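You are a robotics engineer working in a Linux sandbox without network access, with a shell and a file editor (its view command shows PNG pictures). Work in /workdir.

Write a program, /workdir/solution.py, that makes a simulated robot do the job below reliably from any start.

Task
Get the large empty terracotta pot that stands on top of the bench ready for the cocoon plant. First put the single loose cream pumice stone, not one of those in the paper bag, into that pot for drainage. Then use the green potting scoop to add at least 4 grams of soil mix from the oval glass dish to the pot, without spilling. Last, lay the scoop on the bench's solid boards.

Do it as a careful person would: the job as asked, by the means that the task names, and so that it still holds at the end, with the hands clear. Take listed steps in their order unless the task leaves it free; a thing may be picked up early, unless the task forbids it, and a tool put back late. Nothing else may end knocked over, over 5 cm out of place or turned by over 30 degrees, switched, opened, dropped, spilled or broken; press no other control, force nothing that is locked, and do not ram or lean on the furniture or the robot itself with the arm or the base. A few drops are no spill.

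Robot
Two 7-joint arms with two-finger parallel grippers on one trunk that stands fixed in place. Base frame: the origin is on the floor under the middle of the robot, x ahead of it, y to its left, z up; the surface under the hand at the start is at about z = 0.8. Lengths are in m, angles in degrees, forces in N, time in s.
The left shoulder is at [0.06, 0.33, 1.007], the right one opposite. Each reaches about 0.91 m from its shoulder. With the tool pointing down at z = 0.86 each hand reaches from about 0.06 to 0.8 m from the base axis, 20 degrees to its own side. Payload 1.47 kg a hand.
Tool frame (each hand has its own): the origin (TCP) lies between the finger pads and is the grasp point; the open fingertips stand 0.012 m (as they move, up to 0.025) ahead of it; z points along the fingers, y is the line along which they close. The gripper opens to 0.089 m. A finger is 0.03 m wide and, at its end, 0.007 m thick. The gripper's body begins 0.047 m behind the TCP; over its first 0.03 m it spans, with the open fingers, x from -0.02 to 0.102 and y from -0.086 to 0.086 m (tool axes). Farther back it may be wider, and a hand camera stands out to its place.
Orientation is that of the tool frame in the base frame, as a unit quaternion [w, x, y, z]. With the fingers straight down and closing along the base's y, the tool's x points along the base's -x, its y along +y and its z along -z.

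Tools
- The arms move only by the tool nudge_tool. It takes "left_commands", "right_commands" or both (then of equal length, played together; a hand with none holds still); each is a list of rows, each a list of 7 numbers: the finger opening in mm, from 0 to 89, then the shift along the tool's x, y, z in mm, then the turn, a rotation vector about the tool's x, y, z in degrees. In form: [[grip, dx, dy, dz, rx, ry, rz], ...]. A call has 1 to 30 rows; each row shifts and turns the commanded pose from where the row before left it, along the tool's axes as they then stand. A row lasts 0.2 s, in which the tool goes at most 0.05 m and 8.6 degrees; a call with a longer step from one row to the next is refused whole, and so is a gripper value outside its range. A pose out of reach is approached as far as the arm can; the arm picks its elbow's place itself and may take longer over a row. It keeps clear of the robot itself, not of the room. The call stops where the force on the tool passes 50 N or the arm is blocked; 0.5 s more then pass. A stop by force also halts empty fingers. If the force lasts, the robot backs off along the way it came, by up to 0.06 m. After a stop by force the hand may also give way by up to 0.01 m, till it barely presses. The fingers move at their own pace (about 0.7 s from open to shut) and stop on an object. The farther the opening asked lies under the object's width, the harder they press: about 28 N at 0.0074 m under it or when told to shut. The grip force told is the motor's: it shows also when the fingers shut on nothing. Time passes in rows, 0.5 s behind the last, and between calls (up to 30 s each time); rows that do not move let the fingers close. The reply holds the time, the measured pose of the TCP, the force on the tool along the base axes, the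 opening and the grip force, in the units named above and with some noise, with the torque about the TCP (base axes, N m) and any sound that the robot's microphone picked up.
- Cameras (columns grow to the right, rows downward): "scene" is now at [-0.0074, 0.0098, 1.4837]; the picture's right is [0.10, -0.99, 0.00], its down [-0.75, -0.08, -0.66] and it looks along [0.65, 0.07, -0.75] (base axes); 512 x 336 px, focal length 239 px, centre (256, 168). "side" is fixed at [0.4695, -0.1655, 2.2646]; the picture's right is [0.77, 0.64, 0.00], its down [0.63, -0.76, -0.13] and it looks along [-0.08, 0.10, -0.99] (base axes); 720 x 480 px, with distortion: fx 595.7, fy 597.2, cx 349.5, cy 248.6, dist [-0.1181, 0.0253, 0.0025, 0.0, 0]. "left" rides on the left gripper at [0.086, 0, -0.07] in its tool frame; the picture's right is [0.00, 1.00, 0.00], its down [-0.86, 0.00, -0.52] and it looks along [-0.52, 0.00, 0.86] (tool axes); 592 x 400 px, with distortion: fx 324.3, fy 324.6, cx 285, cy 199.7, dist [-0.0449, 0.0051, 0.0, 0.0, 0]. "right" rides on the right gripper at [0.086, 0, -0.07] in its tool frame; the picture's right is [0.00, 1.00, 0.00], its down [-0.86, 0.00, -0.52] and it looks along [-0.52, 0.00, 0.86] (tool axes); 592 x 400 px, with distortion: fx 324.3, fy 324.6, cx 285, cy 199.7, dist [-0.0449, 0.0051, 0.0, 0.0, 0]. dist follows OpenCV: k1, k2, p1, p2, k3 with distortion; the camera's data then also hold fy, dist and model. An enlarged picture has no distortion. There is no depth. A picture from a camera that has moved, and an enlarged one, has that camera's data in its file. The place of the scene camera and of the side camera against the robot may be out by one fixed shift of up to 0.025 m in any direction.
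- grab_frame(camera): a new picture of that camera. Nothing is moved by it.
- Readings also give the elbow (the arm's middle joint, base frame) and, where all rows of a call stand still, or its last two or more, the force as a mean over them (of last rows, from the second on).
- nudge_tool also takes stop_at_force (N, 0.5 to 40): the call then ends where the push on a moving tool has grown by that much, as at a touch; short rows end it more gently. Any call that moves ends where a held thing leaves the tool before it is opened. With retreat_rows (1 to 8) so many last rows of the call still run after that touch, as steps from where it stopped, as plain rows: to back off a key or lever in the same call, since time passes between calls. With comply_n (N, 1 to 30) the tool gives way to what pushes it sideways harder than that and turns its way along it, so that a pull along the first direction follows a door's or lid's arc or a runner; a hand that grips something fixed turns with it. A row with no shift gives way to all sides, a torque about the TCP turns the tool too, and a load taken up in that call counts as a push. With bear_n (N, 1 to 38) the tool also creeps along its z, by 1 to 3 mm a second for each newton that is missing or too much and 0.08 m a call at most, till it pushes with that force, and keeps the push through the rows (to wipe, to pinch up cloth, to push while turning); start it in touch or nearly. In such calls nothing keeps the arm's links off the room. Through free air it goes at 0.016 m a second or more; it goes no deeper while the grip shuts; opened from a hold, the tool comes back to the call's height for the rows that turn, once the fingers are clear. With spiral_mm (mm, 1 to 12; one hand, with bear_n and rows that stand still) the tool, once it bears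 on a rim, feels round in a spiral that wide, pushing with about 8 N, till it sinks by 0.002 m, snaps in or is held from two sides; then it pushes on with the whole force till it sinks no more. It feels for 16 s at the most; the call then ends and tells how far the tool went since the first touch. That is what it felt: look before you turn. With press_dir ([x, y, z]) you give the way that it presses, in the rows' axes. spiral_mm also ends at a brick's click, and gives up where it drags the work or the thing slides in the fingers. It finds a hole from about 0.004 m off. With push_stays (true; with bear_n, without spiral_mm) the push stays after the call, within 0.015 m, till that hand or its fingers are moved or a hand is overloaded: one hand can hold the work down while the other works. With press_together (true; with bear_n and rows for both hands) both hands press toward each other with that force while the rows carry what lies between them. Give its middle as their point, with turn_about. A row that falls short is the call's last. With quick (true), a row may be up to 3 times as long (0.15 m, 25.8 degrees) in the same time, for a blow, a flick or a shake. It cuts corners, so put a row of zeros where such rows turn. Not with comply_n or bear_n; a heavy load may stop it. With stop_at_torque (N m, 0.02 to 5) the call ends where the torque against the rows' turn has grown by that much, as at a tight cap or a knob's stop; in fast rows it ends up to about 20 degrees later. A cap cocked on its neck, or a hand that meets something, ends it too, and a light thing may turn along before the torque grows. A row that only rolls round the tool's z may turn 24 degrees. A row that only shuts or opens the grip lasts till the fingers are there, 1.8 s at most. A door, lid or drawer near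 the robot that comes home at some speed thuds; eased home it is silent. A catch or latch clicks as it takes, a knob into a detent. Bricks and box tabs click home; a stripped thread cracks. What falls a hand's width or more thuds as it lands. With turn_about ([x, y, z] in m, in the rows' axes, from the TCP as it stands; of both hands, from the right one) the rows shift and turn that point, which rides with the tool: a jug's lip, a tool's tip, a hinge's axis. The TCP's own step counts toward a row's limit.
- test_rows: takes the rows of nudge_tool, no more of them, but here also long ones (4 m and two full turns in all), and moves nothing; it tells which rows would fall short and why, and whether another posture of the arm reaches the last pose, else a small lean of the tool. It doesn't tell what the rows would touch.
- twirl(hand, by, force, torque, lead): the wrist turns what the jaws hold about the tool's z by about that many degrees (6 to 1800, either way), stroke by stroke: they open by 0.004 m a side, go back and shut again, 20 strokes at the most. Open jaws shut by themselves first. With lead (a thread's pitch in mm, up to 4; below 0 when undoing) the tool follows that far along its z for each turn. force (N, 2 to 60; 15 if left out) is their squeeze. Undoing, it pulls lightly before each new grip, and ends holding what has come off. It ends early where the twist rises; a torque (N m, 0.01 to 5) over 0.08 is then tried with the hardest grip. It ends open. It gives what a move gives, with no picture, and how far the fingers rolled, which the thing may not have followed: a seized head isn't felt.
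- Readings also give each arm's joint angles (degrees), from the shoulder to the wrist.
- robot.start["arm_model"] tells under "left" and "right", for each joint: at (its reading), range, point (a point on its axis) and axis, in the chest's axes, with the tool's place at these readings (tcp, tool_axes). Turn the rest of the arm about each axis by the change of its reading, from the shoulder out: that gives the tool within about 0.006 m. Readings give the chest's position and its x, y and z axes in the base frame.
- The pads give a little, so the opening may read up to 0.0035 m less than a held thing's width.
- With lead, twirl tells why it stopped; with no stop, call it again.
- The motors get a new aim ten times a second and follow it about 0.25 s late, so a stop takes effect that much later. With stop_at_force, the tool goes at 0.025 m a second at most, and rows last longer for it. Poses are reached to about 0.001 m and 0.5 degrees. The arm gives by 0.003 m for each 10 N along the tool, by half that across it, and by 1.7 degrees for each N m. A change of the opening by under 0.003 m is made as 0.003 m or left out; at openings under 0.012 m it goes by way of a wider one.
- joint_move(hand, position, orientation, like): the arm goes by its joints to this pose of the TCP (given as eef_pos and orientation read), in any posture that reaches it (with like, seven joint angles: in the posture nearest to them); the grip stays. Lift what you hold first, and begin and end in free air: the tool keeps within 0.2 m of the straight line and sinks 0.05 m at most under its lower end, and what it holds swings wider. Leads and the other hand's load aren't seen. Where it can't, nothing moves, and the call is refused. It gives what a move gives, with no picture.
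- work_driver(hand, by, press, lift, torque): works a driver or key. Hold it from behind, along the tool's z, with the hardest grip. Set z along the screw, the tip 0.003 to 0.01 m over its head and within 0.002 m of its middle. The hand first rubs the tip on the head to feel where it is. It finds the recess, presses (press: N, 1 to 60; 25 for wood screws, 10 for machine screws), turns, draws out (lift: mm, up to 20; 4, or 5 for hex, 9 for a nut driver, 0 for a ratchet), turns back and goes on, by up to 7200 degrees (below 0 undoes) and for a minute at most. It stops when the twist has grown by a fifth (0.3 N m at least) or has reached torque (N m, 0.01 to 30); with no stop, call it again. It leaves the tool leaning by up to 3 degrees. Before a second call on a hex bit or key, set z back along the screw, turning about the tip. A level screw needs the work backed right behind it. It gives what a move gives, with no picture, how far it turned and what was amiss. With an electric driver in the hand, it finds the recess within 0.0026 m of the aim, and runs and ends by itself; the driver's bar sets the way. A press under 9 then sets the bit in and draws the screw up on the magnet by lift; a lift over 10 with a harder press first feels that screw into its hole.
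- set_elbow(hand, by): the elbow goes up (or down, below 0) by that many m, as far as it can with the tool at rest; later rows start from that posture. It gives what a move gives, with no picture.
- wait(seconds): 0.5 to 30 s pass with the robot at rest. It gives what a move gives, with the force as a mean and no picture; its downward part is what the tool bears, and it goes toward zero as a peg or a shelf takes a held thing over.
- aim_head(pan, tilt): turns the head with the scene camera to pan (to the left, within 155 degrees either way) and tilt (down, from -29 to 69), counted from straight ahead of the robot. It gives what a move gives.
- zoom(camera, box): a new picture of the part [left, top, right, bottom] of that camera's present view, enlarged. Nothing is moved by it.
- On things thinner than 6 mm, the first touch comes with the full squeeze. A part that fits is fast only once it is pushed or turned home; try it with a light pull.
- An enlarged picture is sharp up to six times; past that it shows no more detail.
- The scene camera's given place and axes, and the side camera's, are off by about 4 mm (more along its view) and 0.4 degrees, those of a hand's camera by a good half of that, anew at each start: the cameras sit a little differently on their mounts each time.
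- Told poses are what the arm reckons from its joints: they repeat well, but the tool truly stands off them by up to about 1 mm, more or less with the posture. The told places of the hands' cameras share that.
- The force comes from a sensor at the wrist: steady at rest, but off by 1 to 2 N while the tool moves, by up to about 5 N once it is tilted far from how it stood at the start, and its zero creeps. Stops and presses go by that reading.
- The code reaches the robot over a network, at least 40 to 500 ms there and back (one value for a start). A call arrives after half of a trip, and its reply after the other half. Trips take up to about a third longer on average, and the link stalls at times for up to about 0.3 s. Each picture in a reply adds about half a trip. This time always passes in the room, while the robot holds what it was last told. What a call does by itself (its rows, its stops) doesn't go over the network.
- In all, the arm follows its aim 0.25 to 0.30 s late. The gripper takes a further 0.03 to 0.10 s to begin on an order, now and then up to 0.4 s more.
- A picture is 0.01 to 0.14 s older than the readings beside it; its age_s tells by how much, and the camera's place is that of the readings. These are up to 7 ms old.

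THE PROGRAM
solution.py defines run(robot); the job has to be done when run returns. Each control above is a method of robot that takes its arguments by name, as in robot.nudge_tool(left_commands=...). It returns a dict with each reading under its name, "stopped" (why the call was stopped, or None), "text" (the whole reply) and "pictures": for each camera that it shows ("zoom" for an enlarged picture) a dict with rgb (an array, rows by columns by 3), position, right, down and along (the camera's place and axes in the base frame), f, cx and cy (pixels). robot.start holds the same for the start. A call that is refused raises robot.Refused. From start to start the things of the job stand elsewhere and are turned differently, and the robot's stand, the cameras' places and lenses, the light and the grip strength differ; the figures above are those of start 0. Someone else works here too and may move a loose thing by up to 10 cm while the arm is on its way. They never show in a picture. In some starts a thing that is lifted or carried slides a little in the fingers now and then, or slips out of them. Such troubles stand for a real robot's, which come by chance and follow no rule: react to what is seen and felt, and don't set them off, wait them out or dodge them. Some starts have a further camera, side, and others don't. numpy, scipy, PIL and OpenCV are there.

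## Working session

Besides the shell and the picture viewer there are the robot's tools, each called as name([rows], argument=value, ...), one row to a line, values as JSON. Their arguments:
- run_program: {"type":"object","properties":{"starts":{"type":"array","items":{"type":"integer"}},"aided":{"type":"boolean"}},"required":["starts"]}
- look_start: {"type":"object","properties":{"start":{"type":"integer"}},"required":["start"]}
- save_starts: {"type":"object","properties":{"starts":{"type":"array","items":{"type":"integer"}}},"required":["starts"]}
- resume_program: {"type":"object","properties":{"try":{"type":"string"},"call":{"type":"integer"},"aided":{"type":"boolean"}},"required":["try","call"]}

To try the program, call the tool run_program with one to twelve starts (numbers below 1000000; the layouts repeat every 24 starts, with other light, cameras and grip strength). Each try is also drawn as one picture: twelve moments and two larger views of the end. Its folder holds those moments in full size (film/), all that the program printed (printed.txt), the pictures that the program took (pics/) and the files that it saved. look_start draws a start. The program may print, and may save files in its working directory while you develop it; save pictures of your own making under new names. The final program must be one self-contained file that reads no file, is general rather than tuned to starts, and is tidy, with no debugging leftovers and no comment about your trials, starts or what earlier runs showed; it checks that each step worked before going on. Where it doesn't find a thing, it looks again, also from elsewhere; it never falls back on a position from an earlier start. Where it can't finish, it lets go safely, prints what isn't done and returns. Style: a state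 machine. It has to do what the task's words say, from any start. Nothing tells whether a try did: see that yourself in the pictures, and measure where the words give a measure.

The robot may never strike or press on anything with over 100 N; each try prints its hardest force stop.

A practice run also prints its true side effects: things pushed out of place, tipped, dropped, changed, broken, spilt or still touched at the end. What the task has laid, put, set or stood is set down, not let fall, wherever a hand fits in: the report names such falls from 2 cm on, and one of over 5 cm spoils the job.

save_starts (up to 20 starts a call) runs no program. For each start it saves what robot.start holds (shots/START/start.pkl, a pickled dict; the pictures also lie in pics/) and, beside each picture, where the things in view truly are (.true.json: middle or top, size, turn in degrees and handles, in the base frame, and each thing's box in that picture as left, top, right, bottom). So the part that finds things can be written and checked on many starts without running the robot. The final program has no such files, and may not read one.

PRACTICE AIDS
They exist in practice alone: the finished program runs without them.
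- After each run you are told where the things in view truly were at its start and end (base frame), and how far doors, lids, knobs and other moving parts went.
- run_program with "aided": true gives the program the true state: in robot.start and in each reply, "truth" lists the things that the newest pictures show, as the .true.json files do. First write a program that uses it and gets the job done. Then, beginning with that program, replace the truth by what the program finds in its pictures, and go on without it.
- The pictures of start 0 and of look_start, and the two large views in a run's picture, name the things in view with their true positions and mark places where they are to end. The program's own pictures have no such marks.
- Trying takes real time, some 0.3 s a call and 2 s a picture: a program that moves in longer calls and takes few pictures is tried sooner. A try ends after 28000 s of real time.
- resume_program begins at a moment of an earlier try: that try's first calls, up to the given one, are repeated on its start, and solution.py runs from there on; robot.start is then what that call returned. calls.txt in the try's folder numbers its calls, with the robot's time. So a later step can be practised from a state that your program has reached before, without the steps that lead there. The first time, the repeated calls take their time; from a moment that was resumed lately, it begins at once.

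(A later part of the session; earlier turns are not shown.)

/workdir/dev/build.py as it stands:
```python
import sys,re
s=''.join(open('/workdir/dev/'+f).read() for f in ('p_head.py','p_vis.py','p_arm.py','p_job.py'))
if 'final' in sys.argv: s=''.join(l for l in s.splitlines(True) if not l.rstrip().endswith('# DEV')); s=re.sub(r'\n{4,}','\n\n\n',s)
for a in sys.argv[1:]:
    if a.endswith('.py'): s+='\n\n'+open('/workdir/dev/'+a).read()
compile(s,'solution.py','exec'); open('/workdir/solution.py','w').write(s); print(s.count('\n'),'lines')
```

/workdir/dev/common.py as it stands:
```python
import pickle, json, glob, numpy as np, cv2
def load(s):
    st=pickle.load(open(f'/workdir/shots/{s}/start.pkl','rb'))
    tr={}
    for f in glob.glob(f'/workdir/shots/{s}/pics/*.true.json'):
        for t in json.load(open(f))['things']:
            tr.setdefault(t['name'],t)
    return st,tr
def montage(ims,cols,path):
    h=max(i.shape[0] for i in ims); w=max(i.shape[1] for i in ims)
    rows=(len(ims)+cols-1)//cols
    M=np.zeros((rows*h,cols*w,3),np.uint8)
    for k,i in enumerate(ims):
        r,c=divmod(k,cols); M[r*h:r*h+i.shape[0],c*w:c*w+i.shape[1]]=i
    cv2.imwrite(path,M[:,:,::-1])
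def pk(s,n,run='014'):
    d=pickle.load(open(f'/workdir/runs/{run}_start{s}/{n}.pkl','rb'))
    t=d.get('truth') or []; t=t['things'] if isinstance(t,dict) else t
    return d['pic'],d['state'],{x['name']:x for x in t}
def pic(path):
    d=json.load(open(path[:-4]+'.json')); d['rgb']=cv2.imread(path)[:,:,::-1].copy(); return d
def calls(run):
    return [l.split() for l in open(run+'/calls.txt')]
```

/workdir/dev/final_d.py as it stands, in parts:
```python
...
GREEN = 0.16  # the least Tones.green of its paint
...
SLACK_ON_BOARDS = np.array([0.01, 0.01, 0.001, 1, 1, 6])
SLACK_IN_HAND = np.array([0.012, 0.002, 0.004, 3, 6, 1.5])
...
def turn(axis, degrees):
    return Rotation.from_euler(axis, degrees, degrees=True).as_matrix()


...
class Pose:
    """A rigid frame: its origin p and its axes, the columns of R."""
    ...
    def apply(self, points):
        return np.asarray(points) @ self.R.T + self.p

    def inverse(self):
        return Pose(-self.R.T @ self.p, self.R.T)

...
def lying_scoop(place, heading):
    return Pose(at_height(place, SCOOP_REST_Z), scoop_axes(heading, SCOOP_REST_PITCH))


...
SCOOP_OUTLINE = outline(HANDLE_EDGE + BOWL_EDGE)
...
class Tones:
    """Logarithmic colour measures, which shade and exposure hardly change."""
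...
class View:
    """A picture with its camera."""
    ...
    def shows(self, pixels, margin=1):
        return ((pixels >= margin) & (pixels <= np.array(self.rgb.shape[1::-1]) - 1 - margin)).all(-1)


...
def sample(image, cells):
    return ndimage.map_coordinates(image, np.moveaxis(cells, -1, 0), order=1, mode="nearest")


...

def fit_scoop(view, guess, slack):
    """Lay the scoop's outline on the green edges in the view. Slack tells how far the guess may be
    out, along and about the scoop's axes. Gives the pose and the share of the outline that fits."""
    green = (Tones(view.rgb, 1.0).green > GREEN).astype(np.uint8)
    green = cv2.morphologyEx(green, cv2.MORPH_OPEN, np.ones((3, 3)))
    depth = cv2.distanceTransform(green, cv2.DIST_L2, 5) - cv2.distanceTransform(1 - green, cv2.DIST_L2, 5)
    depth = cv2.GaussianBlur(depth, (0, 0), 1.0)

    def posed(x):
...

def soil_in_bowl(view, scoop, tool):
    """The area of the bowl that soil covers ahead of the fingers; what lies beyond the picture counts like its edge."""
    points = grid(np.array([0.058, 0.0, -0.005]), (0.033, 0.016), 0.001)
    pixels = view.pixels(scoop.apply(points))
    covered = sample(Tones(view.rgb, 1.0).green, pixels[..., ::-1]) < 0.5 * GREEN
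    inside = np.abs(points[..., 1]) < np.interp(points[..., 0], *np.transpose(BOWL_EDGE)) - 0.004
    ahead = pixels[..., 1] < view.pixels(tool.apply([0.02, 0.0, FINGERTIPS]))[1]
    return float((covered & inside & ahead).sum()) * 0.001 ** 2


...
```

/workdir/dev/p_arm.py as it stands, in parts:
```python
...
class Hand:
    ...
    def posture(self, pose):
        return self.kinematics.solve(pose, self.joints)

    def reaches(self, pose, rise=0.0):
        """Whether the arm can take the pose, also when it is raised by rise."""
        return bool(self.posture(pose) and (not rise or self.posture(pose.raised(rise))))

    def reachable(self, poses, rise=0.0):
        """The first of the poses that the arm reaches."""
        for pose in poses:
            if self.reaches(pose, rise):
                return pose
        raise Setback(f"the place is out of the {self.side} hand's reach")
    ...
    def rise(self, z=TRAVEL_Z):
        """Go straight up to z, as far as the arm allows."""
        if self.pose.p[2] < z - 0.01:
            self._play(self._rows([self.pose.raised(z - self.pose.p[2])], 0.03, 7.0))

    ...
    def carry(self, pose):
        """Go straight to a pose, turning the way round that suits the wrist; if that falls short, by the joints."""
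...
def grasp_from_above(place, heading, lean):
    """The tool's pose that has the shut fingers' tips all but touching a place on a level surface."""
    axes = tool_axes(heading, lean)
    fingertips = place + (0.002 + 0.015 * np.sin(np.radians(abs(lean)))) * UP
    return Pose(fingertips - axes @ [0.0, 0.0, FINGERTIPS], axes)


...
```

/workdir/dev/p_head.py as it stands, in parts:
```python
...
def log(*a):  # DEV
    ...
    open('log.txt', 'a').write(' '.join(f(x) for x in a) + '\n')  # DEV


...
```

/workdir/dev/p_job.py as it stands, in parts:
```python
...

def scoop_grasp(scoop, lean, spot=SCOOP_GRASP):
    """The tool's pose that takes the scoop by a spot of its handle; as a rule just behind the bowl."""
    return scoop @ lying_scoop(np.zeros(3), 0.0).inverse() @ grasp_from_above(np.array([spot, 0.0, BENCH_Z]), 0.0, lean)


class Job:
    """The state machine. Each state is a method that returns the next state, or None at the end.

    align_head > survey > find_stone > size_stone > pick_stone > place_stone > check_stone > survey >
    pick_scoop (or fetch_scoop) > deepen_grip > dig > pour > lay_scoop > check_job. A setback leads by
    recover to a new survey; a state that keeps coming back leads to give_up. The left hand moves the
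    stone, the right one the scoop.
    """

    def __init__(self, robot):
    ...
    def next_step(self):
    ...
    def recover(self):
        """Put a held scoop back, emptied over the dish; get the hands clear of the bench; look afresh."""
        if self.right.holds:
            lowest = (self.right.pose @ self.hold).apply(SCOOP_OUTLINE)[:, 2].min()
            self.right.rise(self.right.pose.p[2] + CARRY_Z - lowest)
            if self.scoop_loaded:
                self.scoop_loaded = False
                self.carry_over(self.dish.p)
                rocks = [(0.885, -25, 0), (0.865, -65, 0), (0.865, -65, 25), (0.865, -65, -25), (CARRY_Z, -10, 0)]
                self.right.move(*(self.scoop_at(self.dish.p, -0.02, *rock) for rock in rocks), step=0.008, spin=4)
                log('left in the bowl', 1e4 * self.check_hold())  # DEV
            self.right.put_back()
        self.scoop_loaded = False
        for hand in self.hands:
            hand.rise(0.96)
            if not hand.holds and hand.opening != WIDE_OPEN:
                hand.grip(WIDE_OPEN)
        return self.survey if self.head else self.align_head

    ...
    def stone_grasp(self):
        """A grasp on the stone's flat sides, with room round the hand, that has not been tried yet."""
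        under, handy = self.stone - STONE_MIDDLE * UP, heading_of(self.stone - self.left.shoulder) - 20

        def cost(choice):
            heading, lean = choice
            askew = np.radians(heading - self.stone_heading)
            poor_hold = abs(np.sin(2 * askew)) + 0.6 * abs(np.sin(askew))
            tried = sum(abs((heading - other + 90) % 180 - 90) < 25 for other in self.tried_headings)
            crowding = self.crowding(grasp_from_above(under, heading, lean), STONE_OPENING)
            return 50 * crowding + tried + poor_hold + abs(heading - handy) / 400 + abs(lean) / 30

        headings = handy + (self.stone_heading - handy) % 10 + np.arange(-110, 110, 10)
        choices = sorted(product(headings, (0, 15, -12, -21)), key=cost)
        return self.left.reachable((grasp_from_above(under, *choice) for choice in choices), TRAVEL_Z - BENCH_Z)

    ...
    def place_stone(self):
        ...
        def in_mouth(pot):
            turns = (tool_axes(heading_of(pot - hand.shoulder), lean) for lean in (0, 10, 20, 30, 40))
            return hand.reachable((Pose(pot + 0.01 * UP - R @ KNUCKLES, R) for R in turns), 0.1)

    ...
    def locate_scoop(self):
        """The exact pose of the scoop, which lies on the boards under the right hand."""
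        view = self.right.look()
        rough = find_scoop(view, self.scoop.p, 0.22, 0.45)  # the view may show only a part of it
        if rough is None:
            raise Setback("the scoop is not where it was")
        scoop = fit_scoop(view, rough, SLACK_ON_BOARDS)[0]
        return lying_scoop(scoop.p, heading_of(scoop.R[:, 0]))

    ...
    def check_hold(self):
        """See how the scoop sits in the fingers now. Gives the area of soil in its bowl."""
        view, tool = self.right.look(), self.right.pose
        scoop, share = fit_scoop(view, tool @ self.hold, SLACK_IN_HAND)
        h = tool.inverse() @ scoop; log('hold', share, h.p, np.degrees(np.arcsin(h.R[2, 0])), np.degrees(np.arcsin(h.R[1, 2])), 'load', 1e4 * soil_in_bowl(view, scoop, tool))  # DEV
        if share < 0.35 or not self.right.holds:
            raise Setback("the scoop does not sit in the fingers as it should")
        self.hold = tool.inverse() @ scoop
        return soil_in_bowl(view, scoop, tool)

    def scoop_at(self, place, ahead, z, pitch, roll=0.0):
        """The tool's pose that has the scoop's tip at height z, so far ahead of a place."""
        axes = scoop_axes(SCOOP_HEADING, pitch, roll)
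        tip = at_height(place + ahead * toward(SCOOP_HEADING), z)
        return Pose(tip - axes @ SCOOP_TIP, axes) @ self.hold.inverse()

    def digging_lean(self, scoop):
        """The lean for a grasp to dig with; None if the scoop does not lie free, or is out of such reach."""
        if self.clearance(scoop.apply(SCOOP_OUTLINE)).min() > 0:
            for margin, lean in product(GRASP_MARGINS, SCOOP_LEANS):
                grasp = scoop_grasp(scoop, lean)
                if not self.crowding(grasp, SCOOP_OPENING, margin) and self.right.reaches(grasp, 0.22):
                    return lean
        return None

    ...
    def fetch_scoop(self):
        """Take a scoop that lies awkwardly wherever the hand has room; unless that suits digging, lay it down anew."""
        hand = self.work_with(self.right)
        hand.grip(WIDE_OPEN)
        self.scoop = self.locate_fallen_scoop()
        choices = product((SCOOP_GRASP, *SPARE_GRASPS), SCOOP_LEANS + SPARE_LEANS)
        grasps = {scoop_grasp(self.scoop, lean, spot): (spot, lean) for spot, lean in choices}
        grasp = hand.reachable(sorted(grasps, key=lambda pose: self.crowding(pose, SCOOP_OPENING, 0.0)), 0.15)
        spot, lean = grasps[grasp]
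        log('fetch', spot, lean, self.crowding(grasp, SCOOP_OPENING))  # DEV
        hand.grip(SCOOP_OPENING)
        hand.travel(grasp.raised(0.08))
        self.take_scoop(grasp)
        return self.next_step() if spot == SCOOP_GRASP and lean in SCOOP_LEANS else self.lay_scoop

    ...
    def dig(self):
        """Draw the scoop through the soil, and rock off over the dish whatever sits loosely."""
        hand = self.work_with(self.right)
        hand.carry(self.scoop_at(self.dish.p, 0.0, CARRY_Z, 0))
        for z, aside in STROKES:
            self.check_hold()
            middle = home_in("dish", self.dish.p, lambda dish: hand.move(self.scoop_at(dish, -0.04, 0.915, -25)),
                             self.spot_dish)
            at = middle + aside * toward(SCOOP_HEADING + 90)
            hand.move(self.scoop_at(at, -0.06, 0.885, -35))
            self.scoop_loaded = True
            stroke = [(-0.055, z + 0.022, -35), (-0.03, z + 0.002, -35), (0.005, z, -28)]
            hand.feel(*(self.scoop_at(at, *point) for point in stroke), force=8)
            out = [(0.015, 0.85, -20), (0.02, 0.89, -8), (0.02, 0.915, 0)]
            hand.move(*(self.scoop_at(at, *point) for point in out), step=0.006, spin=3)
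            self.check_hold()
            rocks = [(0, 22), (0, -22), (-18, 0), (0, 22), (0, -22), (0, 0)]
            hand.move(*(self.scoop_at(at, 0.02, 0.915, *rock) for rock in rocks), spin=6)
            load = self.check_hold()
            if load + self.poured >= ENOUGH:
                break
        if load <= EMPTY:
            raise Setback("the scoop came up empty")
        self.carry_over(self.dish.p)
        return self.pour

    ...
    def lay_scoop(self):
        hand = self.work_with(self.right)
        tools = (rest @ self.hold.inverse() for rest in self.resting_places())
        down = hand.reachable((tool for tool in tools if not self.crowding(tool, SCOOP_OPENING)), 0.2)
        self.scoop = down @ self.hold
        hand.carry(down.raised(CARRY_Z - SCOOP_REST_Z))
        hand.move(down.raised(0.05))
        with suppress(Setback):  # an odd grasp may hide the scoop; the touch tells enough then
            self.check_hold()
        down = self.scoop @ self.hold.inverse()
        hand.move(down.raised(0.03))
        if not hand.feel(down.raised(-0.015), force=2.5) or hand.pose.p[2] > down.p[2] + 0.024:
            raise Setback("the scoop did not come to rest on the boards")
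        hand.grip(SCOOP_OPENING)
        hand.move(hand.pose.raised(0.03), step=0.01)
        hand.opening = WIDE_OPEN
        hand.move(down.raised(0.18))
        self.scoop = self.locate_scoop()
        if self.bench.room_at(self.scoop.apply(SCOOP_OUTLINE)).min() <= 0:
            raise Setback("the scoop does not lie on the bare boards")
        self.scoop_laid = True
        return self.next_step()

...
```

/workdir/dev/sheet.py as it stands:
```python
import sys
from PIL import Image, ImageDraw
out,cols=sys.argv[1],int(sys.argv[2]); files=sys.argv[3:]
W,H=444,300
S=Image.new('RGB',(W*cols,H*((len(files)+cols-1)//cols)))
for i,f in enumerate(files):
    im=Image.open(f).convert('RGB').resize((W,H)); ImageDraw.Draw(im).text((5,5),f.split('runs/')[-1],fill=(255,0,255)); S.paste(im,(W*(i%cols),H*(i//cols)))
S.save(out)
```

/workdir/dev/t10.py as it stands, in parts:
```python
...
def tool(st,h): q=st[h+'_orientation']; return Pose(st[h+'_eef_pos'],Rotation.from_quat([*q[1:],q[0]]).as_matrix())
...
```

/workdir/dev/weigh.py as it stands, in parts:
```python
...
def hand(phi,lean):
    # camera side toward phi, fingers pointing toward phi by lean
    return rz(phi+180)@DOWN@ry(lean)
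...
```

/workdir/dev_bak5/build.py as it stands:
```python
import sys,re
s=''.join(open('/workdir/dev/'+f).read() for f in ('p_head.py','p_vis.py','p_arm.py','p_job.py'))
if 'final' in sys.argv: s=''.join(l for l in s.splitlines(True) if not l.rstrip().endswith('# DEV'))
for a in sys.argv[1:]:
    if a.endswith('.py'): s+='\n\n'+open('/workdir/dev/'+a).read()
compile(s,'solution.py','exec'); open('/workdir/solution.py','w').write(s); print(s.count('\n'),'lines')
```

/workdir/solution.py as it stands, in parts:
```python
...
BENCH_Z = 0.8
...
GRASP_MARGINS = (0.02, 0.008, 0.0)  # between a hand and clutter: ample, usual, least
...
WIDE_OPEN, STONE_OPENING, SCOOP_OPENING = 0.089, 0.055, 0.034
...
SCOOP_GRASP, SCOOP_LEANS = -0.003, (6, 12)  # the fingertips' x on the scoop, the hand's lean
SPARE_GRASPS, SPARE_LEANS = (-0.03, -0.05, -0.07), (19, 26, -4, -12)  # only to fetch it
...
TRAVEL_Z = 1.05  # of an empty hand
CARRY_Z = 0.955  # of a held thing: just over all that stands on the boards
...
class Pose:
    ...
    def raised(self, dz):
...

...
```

```bash
cd /workdir/dev; for s in 361 364; do echo "#### $s"; sed -n '/== pour/,/== survey/p' ../runs/048_start$s/log.txt | cut -c1-150 | head -32; done; echo '#### 389'; sed -n '/== pick_scoop/,/== deepen/p' ../runs/048_start389/log.txt | cut -c1-150 | head -40
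```

```text
#### 361
== pour 114.7
  nudge t 119.5 right (0.4511 -0.296 0.9644) w 0.0093 F (-0.4 0.2 -0.8) (2 -11 0 129 7 66 -121) None
pot 0.4444 (0.4099 -0.2223 0.898)
hold 0.7383 (0.0123 0.0018 0.0094) 8.861 -0.3103 load 16.58
  nudge t 126 right (0.419 -0.2399 0.9914) w 0.0093 F (4.8 1.1 0.4) (-2 -9 50 140 -59 86 -46) None
  nudge t 130 right (0.3999 -0.2107 1.008) w 0.0093 F (7.2 1.3 -0.3) (2 16 61 134 -71 120 -30) None
hold 0.7477 (0.0141 0.0021 0.0105) 8.763 0.5051 load 6.81
  nudge t 134.1 right (0.3942 -0.1981 1.015) w 0.0093 F (8 1.3 -0.7) (9 23 57 132 -74 132 -26) None
hold 0.7523 (0.0055 0.0022 0.0091) 8.803 0.4104 load 4.68
  nudge t 138.3 right (0.3881 -0.1898 1.017) w 0.0093 F (8.8 1.4 -1) (15 30 53 130 -76 141 -23) None
hold 0.7383 (0.0032 0.002 0.0109) 10.14 0.4242 load 3.74
  nudge t 142.4 right (0.4421 -0.2815 0.9854) w 0.009 F (0 0.2 0) (2 -17 4 132 2 65 -115) None
!! soil stays in the scoop
== recover 142.4
  nudge t 147.2 right (0.3902 0.0447 0.9647) w 0.009 F (-0.2 0 -0.8) (20 4 25 114 10 60 -80) None
  nudge t 153.8 right (0.3824 0.059 0.9594) w 0.009 F (3.5 0.8 0.5) (53 40 24 74 -48 115 -41) None
  nudge t 159.2 right (0.4131 0.0042 0.9835) w 0.009 F (-0.2 0.1 -0.1) (24 2 20 112 -1 66 -76) None
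hold 0.771 (-0.001 0.002 0.011) 13.5 -0.1578 load 2.3
left in the bowl 2.3
carry (-38.51 -35.84 25 142.5 10.36 74.72 126.6)
  nudge t 166 right (0.364 -0.2897 0.9839) w 0.0083 F (-0.1 0.3 0.4) (-15 -35 22 143 8 71 80) None
  nudge t 168.6 right (0.3478 -0.3869 0.9846) w 0.0083 F (0 0.9 -0.2) (-37 -36 24 142 9 75 128) None
  nudge t 175.2 right (0.3479 -0.3865 0.8671) w 0.0083 F (0.1 0.8 0.1) (-37 -26 29 156 11 52 130) None
  nudge t 176.4 right (0.3481 -0.3866 0.8505) w 0 F (0 0.6 0.1) (-38 -24 30 158 11 48 130) stopped in row 5 (right hand): the held thing left the tool
!! the right hand lost what it held
== recover 176.4
  nudge t 177.8 right (0.3478 -0.3865 0.9602) w 0 F (0 0.5 0.1) (-36 -35 24 146 10 70 128) None
  nudge t 179.2 right (0.348 -0.3865 0.9602) w 0.089 F (-0.1 0.7 0.4) (-36 -35 24 146 10 70 128) None
== survey 179.2
#### 364
== pour 113.9
  nudge t 118.1 right (0.4557 -0.1915 0.9626) w 0.0096 F (-0.1 0.2 -0.2) (44 -8 -28 125 5 65 -106) None
pot 0.4667 (0.4185 -0.1252 0.898)
hold 0.771 (0.0101 0.0001 0.0085) 10.13 -0.2083 load 18.9
  nudge t 125 right (0.4291 -0.1418 0.9896) w 0.0096 F (-0.2 -0.3 0.5) (56 9 2 121 -57 97 -43) None
  nudge t 129.5 right (0.4117 -0.1146 1.007) w 0.0092 F (0 0 0.5) (61 22 4 115 -64 115 -38) None
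hold 0.6963 (0.0183 -0.0001 0.0107) 8.257 0.153 load 7.94
  nudge t 133.8 right (0.403 -0.0981 1.015) w 0.0089 F (-0.4 -0.1 0.3) (64 28 4 112 -67 123 -37) None
hold 0.7477 (-0.0019 -0.0002 0.0098) 7.66 -0.1706 load 3.32
  nudge t 138.3 right (0.3999 -0.0938 1.017) w 0.0079 F (-0.2 -0.1 0.4) (67 32 2 111 -69 127 -36) None
hold 0.715 (0.0005 -0.0003 0.0091) 4.224 0.1123 load 7.14
  nudge t 142.6 right (0.451 -0.1791 0.9845) w 0.0079 F (0 -0.1 0.4) (44 -11 -18 126 -10 65 -90) None
!! soil stays in the scoop
== recover 142.6
  nudge t 146.7 right (0.4276 0.0809 0.9636) w 0.0079 F (0.3 0 0.3) (55 15 -10 99 7 65 -77) None
  nudge t 152.1 right (0.4202 0.09 0.9545) w 0.0079 F (-0.5 0 0.2) (71 72 -19 23 -31 129 -66) None
  nudge t 157.6 right (0.4449 0.036 0.9794) w 0.0079 F (0.2 0 0.2) (58 16 -14 94 -0 75 -71) None
hold 0.6542 (-0.0135 -0.0001 0.0114) 7.91 0.2277 load 3.31
left in the bowl 3.31
carry (45.24 -38.05 -33.97 141.1 -16.53 76.75 -131.7)
  nudge t 161.1 right (0.3558 -0.3008 0.9825) w 0.0079 F (0.4 0.3 0.2) (46 -39 -35 141 -17 77 -132) None
  nudge t 167.8 right (0.3572 -0.3002 0.8652) w 0.0079 F (0.4 0.1 0.4) (47 -28 -43 154 -20 54 -134) None
  nudge t 169.5 right (0.3569 -0.3003 0.8532) w 0.0079 F (0 -0.1 0.1) (47 -26 -45 155 -20 51 -134) stopped in row 5 (right hand): the force on the too
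  nudge t 170.7 right (0.3571 -0.3003 0.8533) w 0.0329 F (0 0 0.3) (47 -26 -45 155 -20 51 -134) None
  nudge t 172.2 right (0.3568 -0.3008 0.9598) w 0.0329 F (-0.1 -0.1 0.2) (45 -37 -35 144 -17 72 -132) None
  nudge t 173.5 right (0.3569 -0.3008 0.9596) w 0.0883 F (0 -0.1 0.2) (45 -37 -35 144 -17 72 -132) None
== survey 173.5
#### 389
== pick_scoop 60.5
lean 6
  nudge t 63 right (0.4399 -0.5 1.16) w 0.0888 F (0.4 0.1 -0.5) (4 -10 -24 95 -4 94 -20) None
  joint t 64.9 right (0.3301 -0.3863 1.05) w 0.0888 (-6 -46 -5 142 -2 78 -14) None
  nudge t 65.8 right (0.3305 -0.3863 1.028) w 0.0888 F (-0.2 0.1 0.1) (-6 -46 -5 146 -2 75 -14) None
scoop 0.8931 (0.33 -0.384 0.8112) 10
scoop at (0.3284 -0.3836 0.8112) 8.458
  nudge t 68.1 right (0.3224 -0.3841 0.8977) w 0.0336 F (0 0.1 0.3) (-6 -43 -8 166 -4 52 -18) None
scoop 0.8578 (0.3284 -0.3856 0.8112) 10
scoop at (0.3297 -0.3845 0.8112) 8.163
  nudge t 69.8 right (0.3252 -0.3856 0.858) w 0.0336 F (0.4 -0.3 -0.5) (-6 -37 -9 170 -4 41 -18) None
  nudge t 72.5 right (0.324 -0.3855 0.8262) w 0.0336 F (-0.2 0.3 1.1) (-6 -31 -10 172 -5 32 -19) stopped in row 10 (right hand): the force on the tool
  nudge t 73.5 right (0.3247 -0.3856 0.8282) w 0.0336 F (0.4 0 0) (-6 -31 -10 172 -5 33 -19) None
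  nudge t 74.8 right (0.3247 -0.3855 0.8282) w 0.0095 F (0.4 0.1 -0.4) (-6 -31 -10 172 -5 33 -19) None
  nudge t 76.1 right (0.3245 -0.3853 0.848) w 0.0095 F (0.1 -0.2 -0.4) (-6 -35 -9 171 -5 38 -18) None
inward (0.06 0 0)
  nudge t 78.2 right (0.3841 -0.3854 0.9546) w 0 F (-0.1 0.3 -0.1) (-3 -32 -7 150 -2 56 -16) stopped in row 8 (right hand): the held thing left the to
!! the right hand lost what it held
== recover 78.2
  nudge t 79.8 right (0.3843 -0.3854 0.9549) w 0.0888 F (-0.2 0 0) (-3 -32 -7 150 -2 56 -16) None
== survey 79.8
  nudge t 81.3 right (0.3835 -0.3844 1.05) w 0.0888 F (0.1 -0.2 -0.2) (-3 -35 -6 136 -2 73 -16) None
  joint t 83.2 right (0.44 -0.5005 1.16) w 0.0888 (-7 -10 -15 95 -2 94 -22) None
pot 0.7257 (0.3595 -0.1595 0.898)
dish 0.8734 (0.324 0.124 0.84) 70
scoop 0.8679 (0.362 -0.396 0.8112) 5
== pick_scoop 83.2
lean 6
  nudge t 85.6 right (0.4401 -0.5001 1.16) w 0.0888 F (0.2 -0.2 0.3) (-7 -10 -15 95 -2 94 -22) None
  joint t 87.4 right (0.3563 -0.3964 1.05) w 0.0888 (-4 -40 -7 139 -3 75 -15) None
  nudge t 88.3 right (0.3569 -0.3967 1.028) w 0.0888 F (0.1 0 0.2) (-5 -40 -7 142 -3 72 -14) None
scoop 0.9477 (0.354 -0.394 0.8112) 10
scoop at (0.3553 -0.3929 0.8112) 9.871
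  nudge t 90.5 right (0.3494 -0.3939 0.8972) w 0.0339 F (-0.4 -0.1 0.3) (-4 -35 -10 161 -5 48 -19) None
scoop 0.9221 (0.3533 -0.3949 0.8112) 10
scoop at (0.3539 -0.3943 0.8112) 9.761
  nudge t 92.2 right (0.3485 -0.3953 0.8578) w 0.0339 F (-0.1 0 -0.1) (-4 -30 -11 166 -5 38 -20) None
  nudge t 95.1 right (0.3491 -0.3954 0.8264) w 0.0339 F (-0.5 -0.3 1.1) (-3 -24 -13 167 -4 30 -21) stopped in row 10 (right hand): the force on the to
  nudge t 96 right (0.349 -0.3956 0.8285) w 0.0339 F (0 0.2 0.2) (-3 -24 -13 167 -4 31 -21) None
  nudge t 97.3 right (0.3491 -0.3956 0.8284) w 0.0095 F (0.1 0 0.1) (-3 -24 -13 167 -4 31 -21) None
```

```bash
cd /workdir/dev; for s in 361 364 194; do ls ../runs/048_start$s/pics | grep right.png | tr '\n' ' '; echo; done; python sheet.py /tmp/s.png 4 $(ls ../runs/048_start361/pics/*right.png | sed -n '6,7p;9p;12p') $(ls ../runs/048_start364/pics/*right.png | sed -n '6,7p;12p;14p') $(ls ../runs/048_start194/pics/*right.png | sed -n '6,7p;9p;12p')
```

```text
000_right.png 007_right.png 054_right.png 056_right.png 068_right.png 069_right.png 079_right.png 086_right.png 090_right.png 094_right.png 095_right.png 099_right.png 102_right.png 104_right.png 111_right.png 126_right.png 128_right.png 139_right.png 145_right.png 
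000_right.png 007_right.png 053_right.png 055_right.png 065_right.png 066_right.png 076_right.png 083_right.png 087_right.png 091_right.png 092_right.png 096_right.png 099_right.png 101_right.png 108_right.png 123_right.png 125_right.png 136_right.png 142_right.png 
000_right.png 007_right.png 054_right.png 056_right.png 067_right.png 068_right.png 078_right.png 085_right.png 089_right.png 093_right.png 094_right.png 098_right.png 103_right.png 110_right.png 
```

View /tmp/s.png

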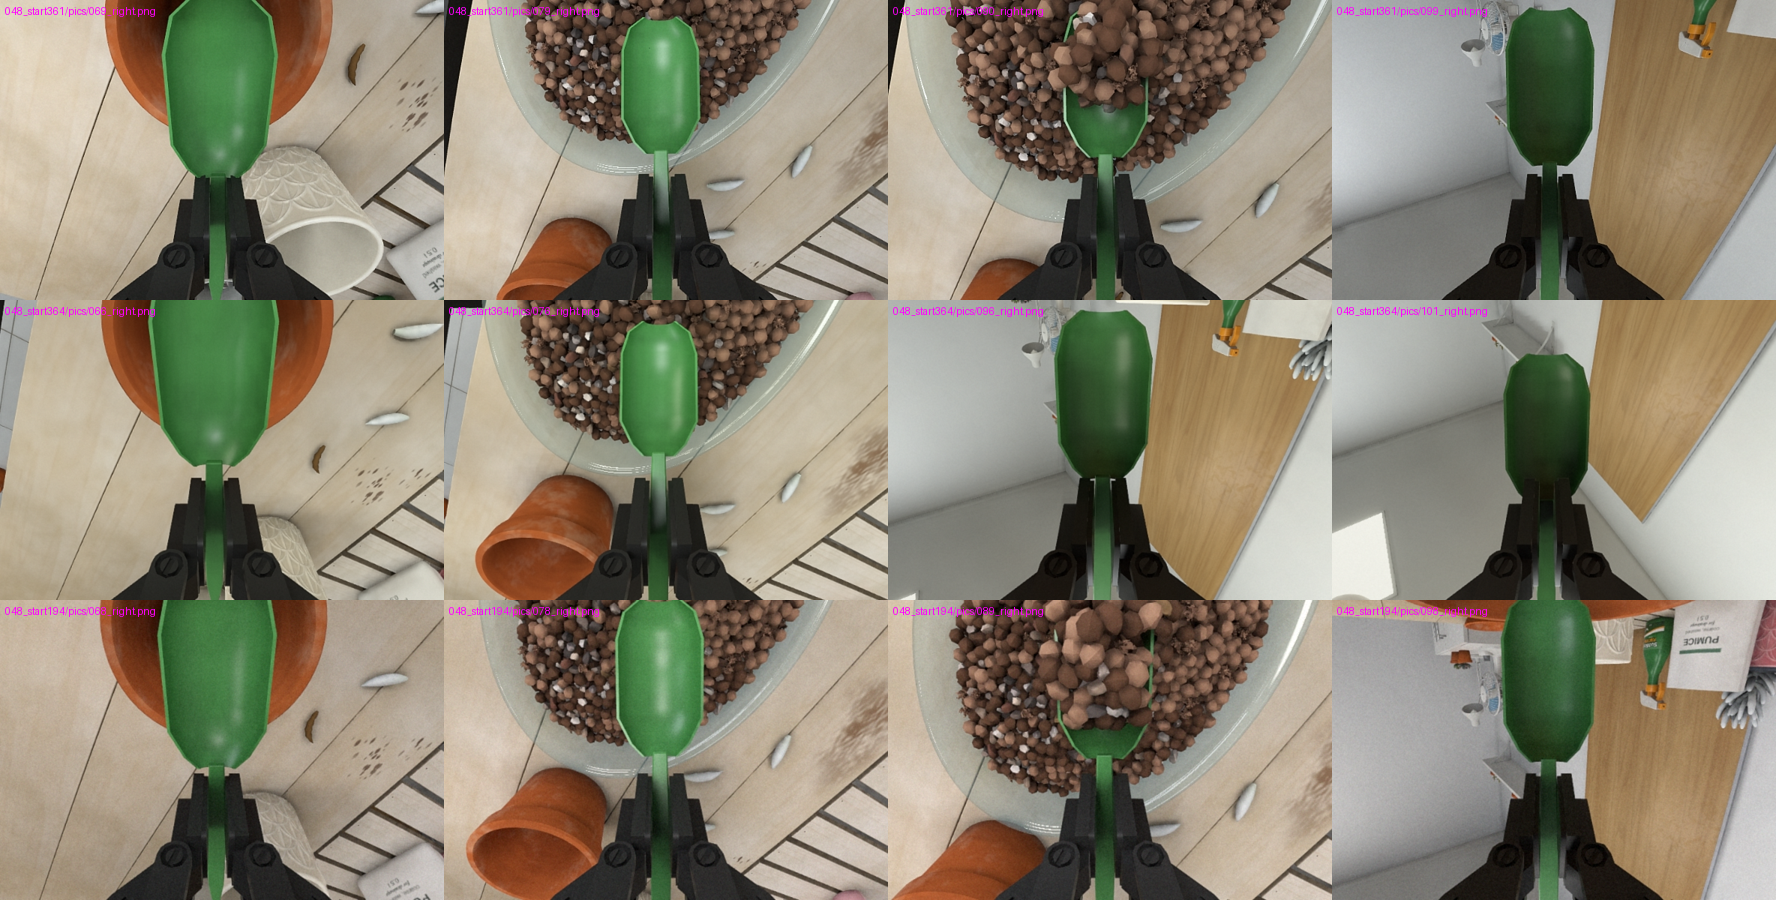

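```bash
cd /workdir/dev; for f in head vis arm job; do cp p_$f.py p_$f.deep; cp p_$f.d p_$f.py; done
python - <<'E'
v=open('p_vis.py').read()
a=v.index('def fit_scoop('); b=v.index('def soil_in_bowl(')
v=v[:a]+'''def fit_scoop(view, guesses, slack):
    """Lay the scoop's outline on the green edges in the view, from each of the guesses (the likeliest first).
    Slack tells how far they may be out. Gives the best pose and the share of the outline that fits."""
    green = (Tones(view.rgb, 1.0).green > GREEN).astype(np.uint8)
    green = cv2.morphologyEx(green, cv2.MORPH_OPEN, np.ones((3, 3)))
    depth = cv2.distanceTransform(green, cv2.DIST_L2, 5) - cv2.distanceTransform(1 - green, cv2.DIST_L2, 5)
    depth = cv2.GaussianBlur(depth, (0, 0), 1.0)

    def posed(guess, x):
        change = x * slack
        return guess @ Pose(change[:3], Rotation.from_rotvec(change[3:], degrees=True).as_matrix())

    def misses(scoop):
        points = scoop.apply(SCOOP_OUTLINE)
        pixels = view.pixels(points)
        metres = np.linalg.norm(points - view.eye, axis=1) / view.focal[0]
        return np.where(view.shows(pixels), sample(depth, pixels[:, ::-1]) * metres, 0.0015)

    def residuals(x, guess, scale):
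        miss = misses(posed(guess, x)) / scale
        return np.r_[miss / np.sqrt(1 + miss ** 2), x]

    fits = {}
    for guess, slide in product(guesses, (0.0, -0.8, 0.8)):
        x = np.array([slide, 0, 0, 0, 0, 0])
        for scale in (0.003, 0.001):
            fit = least_squares(residuals, x, args=(guess, scale), max_nfev=25)
            x = fit.x
        fits[posed(guess, x)] = fit.cost + 3 * (guess is not guesses[0])
    scoop = min(fits, key=fits.get)
    return scoop, float((np.abs(misses(scoop)) < 0.002).mean())


'''+v[b:]
open('p_vis.py','w').write(v)
j=open('p_job.py').read()
j=j.replace('fit_scoop(view, rough, SLACK_ON_BOARDS)','fit_scoop(view, [rough], SLACK_ON_BOARDS)')
j=j.replace('''        scoop, share = fit_scoop(view, tool @ self.hold, SLACK_IN_HAND)
''','''        scoop, share = fit_scoop(view, [tool @ hold for hold in swung(self.hold)], SLACK_IN_HAND)
''')
j=j.replace('''class Job:
''','''def swung(hold):
    """The scoop's pose in the tool's frame as it was, and as it would be after a swing between the pads."""
    pinch = np.array([0.0, 0.0, hold.p[2]])
    return [Pose(pinch, turn("y", -angle)) @ Pose(hold.p - pinch, hold.R) for angle in (0, 15, 30, 45, 60, -15)]


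class Job:
''',1)
open('p_job.py','w').write(j)
E
python build.py; cp ../solution.py /tmp/new_solution.py; cp final_d.py ../solution.py
cat > q15.py <<'E'
import sys,time,importlib.util,os
from common import *
from multiprocessing import Pool
spec=importlib.util.spec_from_file_location('S','/tmp/new_solution.py'); S=importlib.util.module_from_spec(spec); spec.loader.exec_module(S)
S.log=lambda *a: None
CAM=np.array([[0,1,0],[-0.8572,0,-0.515],[-0.515,0,0.8572]])
def tool_of(v):
    R=S.Rotation.from_matrix(v.axes.T@CAM).as_matrix(); return S.Pose(v.eye-R@S.CAMERA,R)
def one(d):
    lying=S.lying_scoop(np.zeros(3),0.); h0=S.scoop_grasp(lying,6).inverse()@lying
    hold=h0; out=[]; T=[]
    for f in sorted(glob.glob(d+'/pics/*right.png'))[2:]:
        v=S.View(pic(f)); tool=tool_of(v)
        if S.Tones(v.rgb).green[330:380,270:305].max(1).min()<0.1: hold=h0; continue
        t=time.process_time()
        sc,share=S.fit_scoop(v,[tool@h for h in S.swung(hold)],S.SLACK_IN_HAND); T.append(time.process_time()-t)
        if share<0.35: hold=h0; continue
        hold=tool.inverse()@sc
        out.append('%s=%d,%d,%d:%d(%d)'%(f[-13:-10],round(1e3*hold.p[0]),round(1e3*hold.p[2]),round(np.degrees(np.arcsin(hold.R[2,0]))),round(1e4*S.soil_in_bowl(v,sc,tool)),100*share))
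    return d[14:]+' t%.1f '%np.mean(T)+' '.join(out)
if __name__=='__main__':
    ds=[d for a in sys.argv[1:] for d in sorted(glob.glob('/workdir/runs/'+a))]
    with Pool(os.cpu_count()) as p:
        for r in p.imap(one,ds): print(r)
E
nproc; OMP_NUM_THREADS=1 OPENBLAS_NUM_THREADS=1 python q15.py 048_start361 048_start364 048_start194 048_start394 '046_start41[0168]' 046_start408
```

```text
1311 lines
2
048_start361 t0.5 068=-6,21,1:0(86) 069=-6,21,1:0(85) 079=3,24,34:0(98) 086=1,22,31:14(78) 090=3,21,28:14(81) 094=-2,21,33:13(80) 095=-2,21,33:13(79) 099=-1,20,25:0(96) 102=-5,19,24:0(99) 104=-6,20,23:0(99) 111=-8,19,22:0(99) 139=-6,21,0:0(89)
048_start364 t0.4 065=5,15,1:0(100) 066=5,15,1:0(100) 076=5,19,40:0(100) 083=2,16,20:18(83) 087=2,16,20:19(82) 091=3,17,20:19(81) 092=3,16,21:19(82) 096=-8,18,15:0(93) 099=-14,17,17:0(100) 101=-23,16,21:0(97) 108=-25,16,21:0(96) 136=5,16,1:0(100)
048_start194 t0.5 067=1,20,2:0(100) 068=0,20,2:0(100) 078=4,19,26:0(100) 085=4,17,21:18(78) 089=5,17,19:18(87) 093=2,17,23:18(83) 094=2,17,23:18(83) 098=3,18,22:0(100) 103=2,18,21:0(100)
048_start394 t0.5 071=6,15,1:0(100) 072=6,15,1:0(100) 082=2,14,18:0(100) 089=2,13,17:11(89) 093=-2,12,28:11(87) 097=-1,11,29:12(84) 098=0,10,31:12(84) 102=-2,7,31:0(98) 128=1,22,15:0(97)
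046_start410 t0.5 067=-2,20,3:0(100) 074=-6,20,3:10(88) 078=-6,20,3:11(90) 079=-6,20,3:11(90) 086=-6,20,6:16(84) 090=-5,20,10:17(89) 094=-5,20,11:17(89) 095=-5,20,11:17(89) 099=-6,23,9:0(94) 104=-6,20,7:0(98)
046_start411 t0.5 065=-2,14,4:0(100) 072=-4,14,4:12(89) 076=-4,14,4:15(88) 080=-4,14,6:16(88) 081=-3,13,7:16(88) 085=-4,15,6:0(79) 090=-4,15,3:0(87)
046_start416 t0.5 066=4,16,1:0(100) 073=3,17,0:17(100) 077=3,17,0:18(100) 081=4,17,1:18(100) 082=4,17,1:18(100) 086=2,19,-1:0(75) 091=3,17,1:0(98)
046_start418 t0.5 067=5,25,35:0(99) 074=3,25,20:15(83) 078=2,26,20:15(86) 082=3,27,20:15(85) 083=3,27,20:15(86) 087=2,28,19:0(100) 092=-4,26,19:0(99)
046_start408 t0.5 065=4,16,0:0(100) 072=3,17,0:11(94) 076=3,17,0:12(96) 080=4,17,1:13(89) 081=4,17,1:12(88) 090=4,17,1:0(89)
```

```bash
cd /workdir/dev; python - <<'E'
def sub(s,a,b):
    assert s.count(a)==1,(a,s.count(a)); return s.replace(a,b)
a=open('p_arm.py').read()
a=sub(a,'''    def reaches(self, pose, rise=0.0):
        """Whether the arm can take the pose, also when it is raised by rise."""
        return bool(self.posture(pose) and (not rise or self.posture(pose.raised(rise))))

    def reachable(self, poses, rise=0.0):
        """The first of the poses that the arm reaches."""
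        for pose in poses:
            if self.reaches(pose, rise):
''','''    def reaches(self, pose, top=TRAVEL_Z):
        """Whether the arm can take the pose, and come down to it from the height top."""
        return bool(self.posture(pose) and (pose.p[2] >= top or self.posture(pose.raised(top - pose.p[2]))))

    def reachable(self, poses, top=TRAVEL_Z):
        """The first of the poses that the arm reaches."""
        for pose in poses:
            if self.reaches(pose, top):
''')
open('p_arm.py','w').write(a)
j=open('p_job.py').read()
j=sub(j,"self.left.reachable((grasp_from_above(under, *choice) for choice in choices), TRAVEL_Z - BENCH_Z)","self.left.reachable(grasp_from_above(under, *choice) for choice in choices)")
j=sub(j,"for R in turns), 0.1)","for R in turns), CARRY_Z + 0.01)")
j=sub(j,"self.right.reaches(grasp, 0.22)","self.right.reaches(grasp)")
j=sub(j,"hand.reachable((tool for tool in tools if not self.crowding(tool, SCOOP_OPENING)), 0.2)","hand.reachable(tool for tool in tools if not self.crowding(tool, SCOOP_OPENING))")
j=sub(j,'''def scoop_grasp(scoop, lean, spot=SCOOP_GRASP):
    """The tool's pose that takes the scoop by a spot of its handle; as a rule just behind the bowl."""
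    return scoop @ lying_scoop(np.zeros(3), 0.0).inverse() @ grasp_from_above(np.array([spot, 0.0, BENCH_Z]), 0.0, lean)
''','''def scoop_grasp(scoop, lean, spot=SCOOP_GRASP, facing=0):
    """The tool's pose that takes the scoop by a spot of its handle; as a rule just behind the bowl and facing it."""
    grasp = grasp_from_above(np.array([spot, 0.0, BENCH_Z]), facing, lean)
    return scoop @ lying_scoop(np.zeros(3), 0.0).inverse() @ grasp
''')
j=sub(j,'''        choices = product((SCOOP_GRASP, *SPARE_GRASPS), SCOOP_LEANS + SPARE_LEANS)
        grasps = {scoop_grasp(self.scoop, lean, spot): (spot, lean) for spot, lean in choices}
        grasp = hand.reachable(sorted(grasps, key=lambda pose: self.crowding(pose, SCOOP_OPENING, 0.0)), 0.15)
        spot, lean = grasps[grasp]
        log('fetch', spot, lean, self.crowding(grasp, SCOOP_OPENING))  # DEV
''','''        choices = product((0, 180), (SCOOP_GRASP, *SPARE_GRASPS), SCOOP_LEANS + SPARE_LEANS)
        grasps = {scoop_grasp(self.scoop, lean, spot, facing): (facing, spot, lean) for facing, spot, lean in choices}
        grasp = hand.reachable(sorted(grasps, key=lambda pose: self.crowding(pose, SCOOP_OPENING, 0.0)))
        log('fetch', grasps[grasp], self.crowding(grasp, SCOOP_OPENING))  # DEV
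''')
j=sub(j,"return self.next_step() if spot == SCOOP_GRASP and lean in SCOOP_LEANS else self.lay_scoop","return self.next_step() if grasps[grasp] in product([0], [SCOOP_GRASP], SCOOP_LEANS) else self.lay_scoop")
j=sub(j,'''            lowest = (self.right.pose @ self.hold).apply(SCOOP_OUTLINE)[:, 2].min()
            self.right.rise(self.right.pose.p[2] + CARRY_Z - lowest)
''','''            self.hoist_scoop()
''')
j=sub(j,'''    def scoop_at(self, place, ahead, z, pitch, roll=0.0):''','''    def hoist_scoop(self):
        """Raise the held scoop till all of it, as it hangs now, is above the things on the boards."""
        with suppress(Setback):
            self.check_hold()
        lowest = (self.right.pose @ self.hold).apply(SCOOP_OUTLINE)[:, 2].min()
        self.right.rise(self.right.pose.p[2] + CARRY_Z - lowest)

    def scoop_at(self, place, ahead, z, pitch, roll=0.0):''')
j=sub(j,'''        hand.carry(self.scoop_at(self.dish.p, 0.0, CARRY_Z, 0))
''','''        self.hoist_scoop()
        hand.carry(self.scoop_at(self.dish.p, 0.0, CARRY_Z, 0))
''')
open('p_job.py','w').write(j)
E
python build.py final; awk 'length>120' ../solution.py; grep -n "reach" p_job.py p_arm.py | cut -c1-150; grep -l "fetch -0.0[357]" ../runs/*/log.txt
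cat > f_rev.py <<'E'
def run(robot):
    job = Job(robot)
    job.stone_in_pot = True
    plain, crowding, pick = scoop_grasp, job.crowding, job.pick_scoop
    def pick_scoop():
        if job.visits["fetch_scoop"]:
            return None
        def biased(pose, opening, margin=GRASP_MARGINS[1]):
            faces = pose.R[:, 0] @ job.scoop.R[:, 0] > 0 and not job.right.holds
            return crowding(pose, opening, margin) + faces
        job.crowding = biased
        return job.fetch_scoop
    job.pick_scoop = pick_scoop
    job.run()
E
python build.py f_rev.py
```

```text
1285 lines
p_job.py:111:        """How deep the hand's outermost points would reach into things, in sum; more where a grasp has failed."""
p_job.py:246:        return self.left.reachable(grasp_from_above(under, *choice) for choice in choices)
p_job.py:278:            return hand.reachable((Pose(pot + 0.01 * UP - R @ KNUCKLES, R) for R in turns), CARRY_Z + 0.01)
p_job.py:362:        """The lean for a grasp to dig with; None if the scoop does not lie free, or is out of such reach."""
p_job.py:366:                if not self.crowding(grasp, SCOOP_OPENING, margin) and self.right.reaches(grasp):
p_job.py:411:        grasp = hand.reachable(sorted(grasps, key=lambda pose: self.crowding(pose, SCOOP_OPENING, 0.0)))
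p_job.py:490:        down = hand.reachable(tool for tool in tools if not self.crowding(tool, SCOOP_OPENING))
p_arm.py:41:        """A good posture (degrees) that reaches the goal, or None."""
p_arm.py:99:    def reaches(self, pose, top=TRAVEL_Z):
p_arm.py:103:    def reachable(self, poses, top=TRAVEL_Z):
p_arm.py:104:        """The first of the poses that the arm reaches."""
p_arm.py:106:            if self.reaches(pose, top):
p_arm.py:108:        raise Setback(f"the place is out of the {self.side} hand's reach")
p_arm.py:139:            raise Setback(f"the {self.side} hand fell short: {stopped or 'out of reach'}")
p_arm.py:180:            raise Setback(f"the place is out of the {self.side} hand's reach")
p_arm.py:213:        return self.reachable(Pose(at_height(place, z) - R @ CAMERA, R) for R in turns)
../runs/033_start336/log.txt
../runs/035_start0/log.txt
../runs/035_start12/log.txt
../runs/035_start14/log.txt
1334 lines
```

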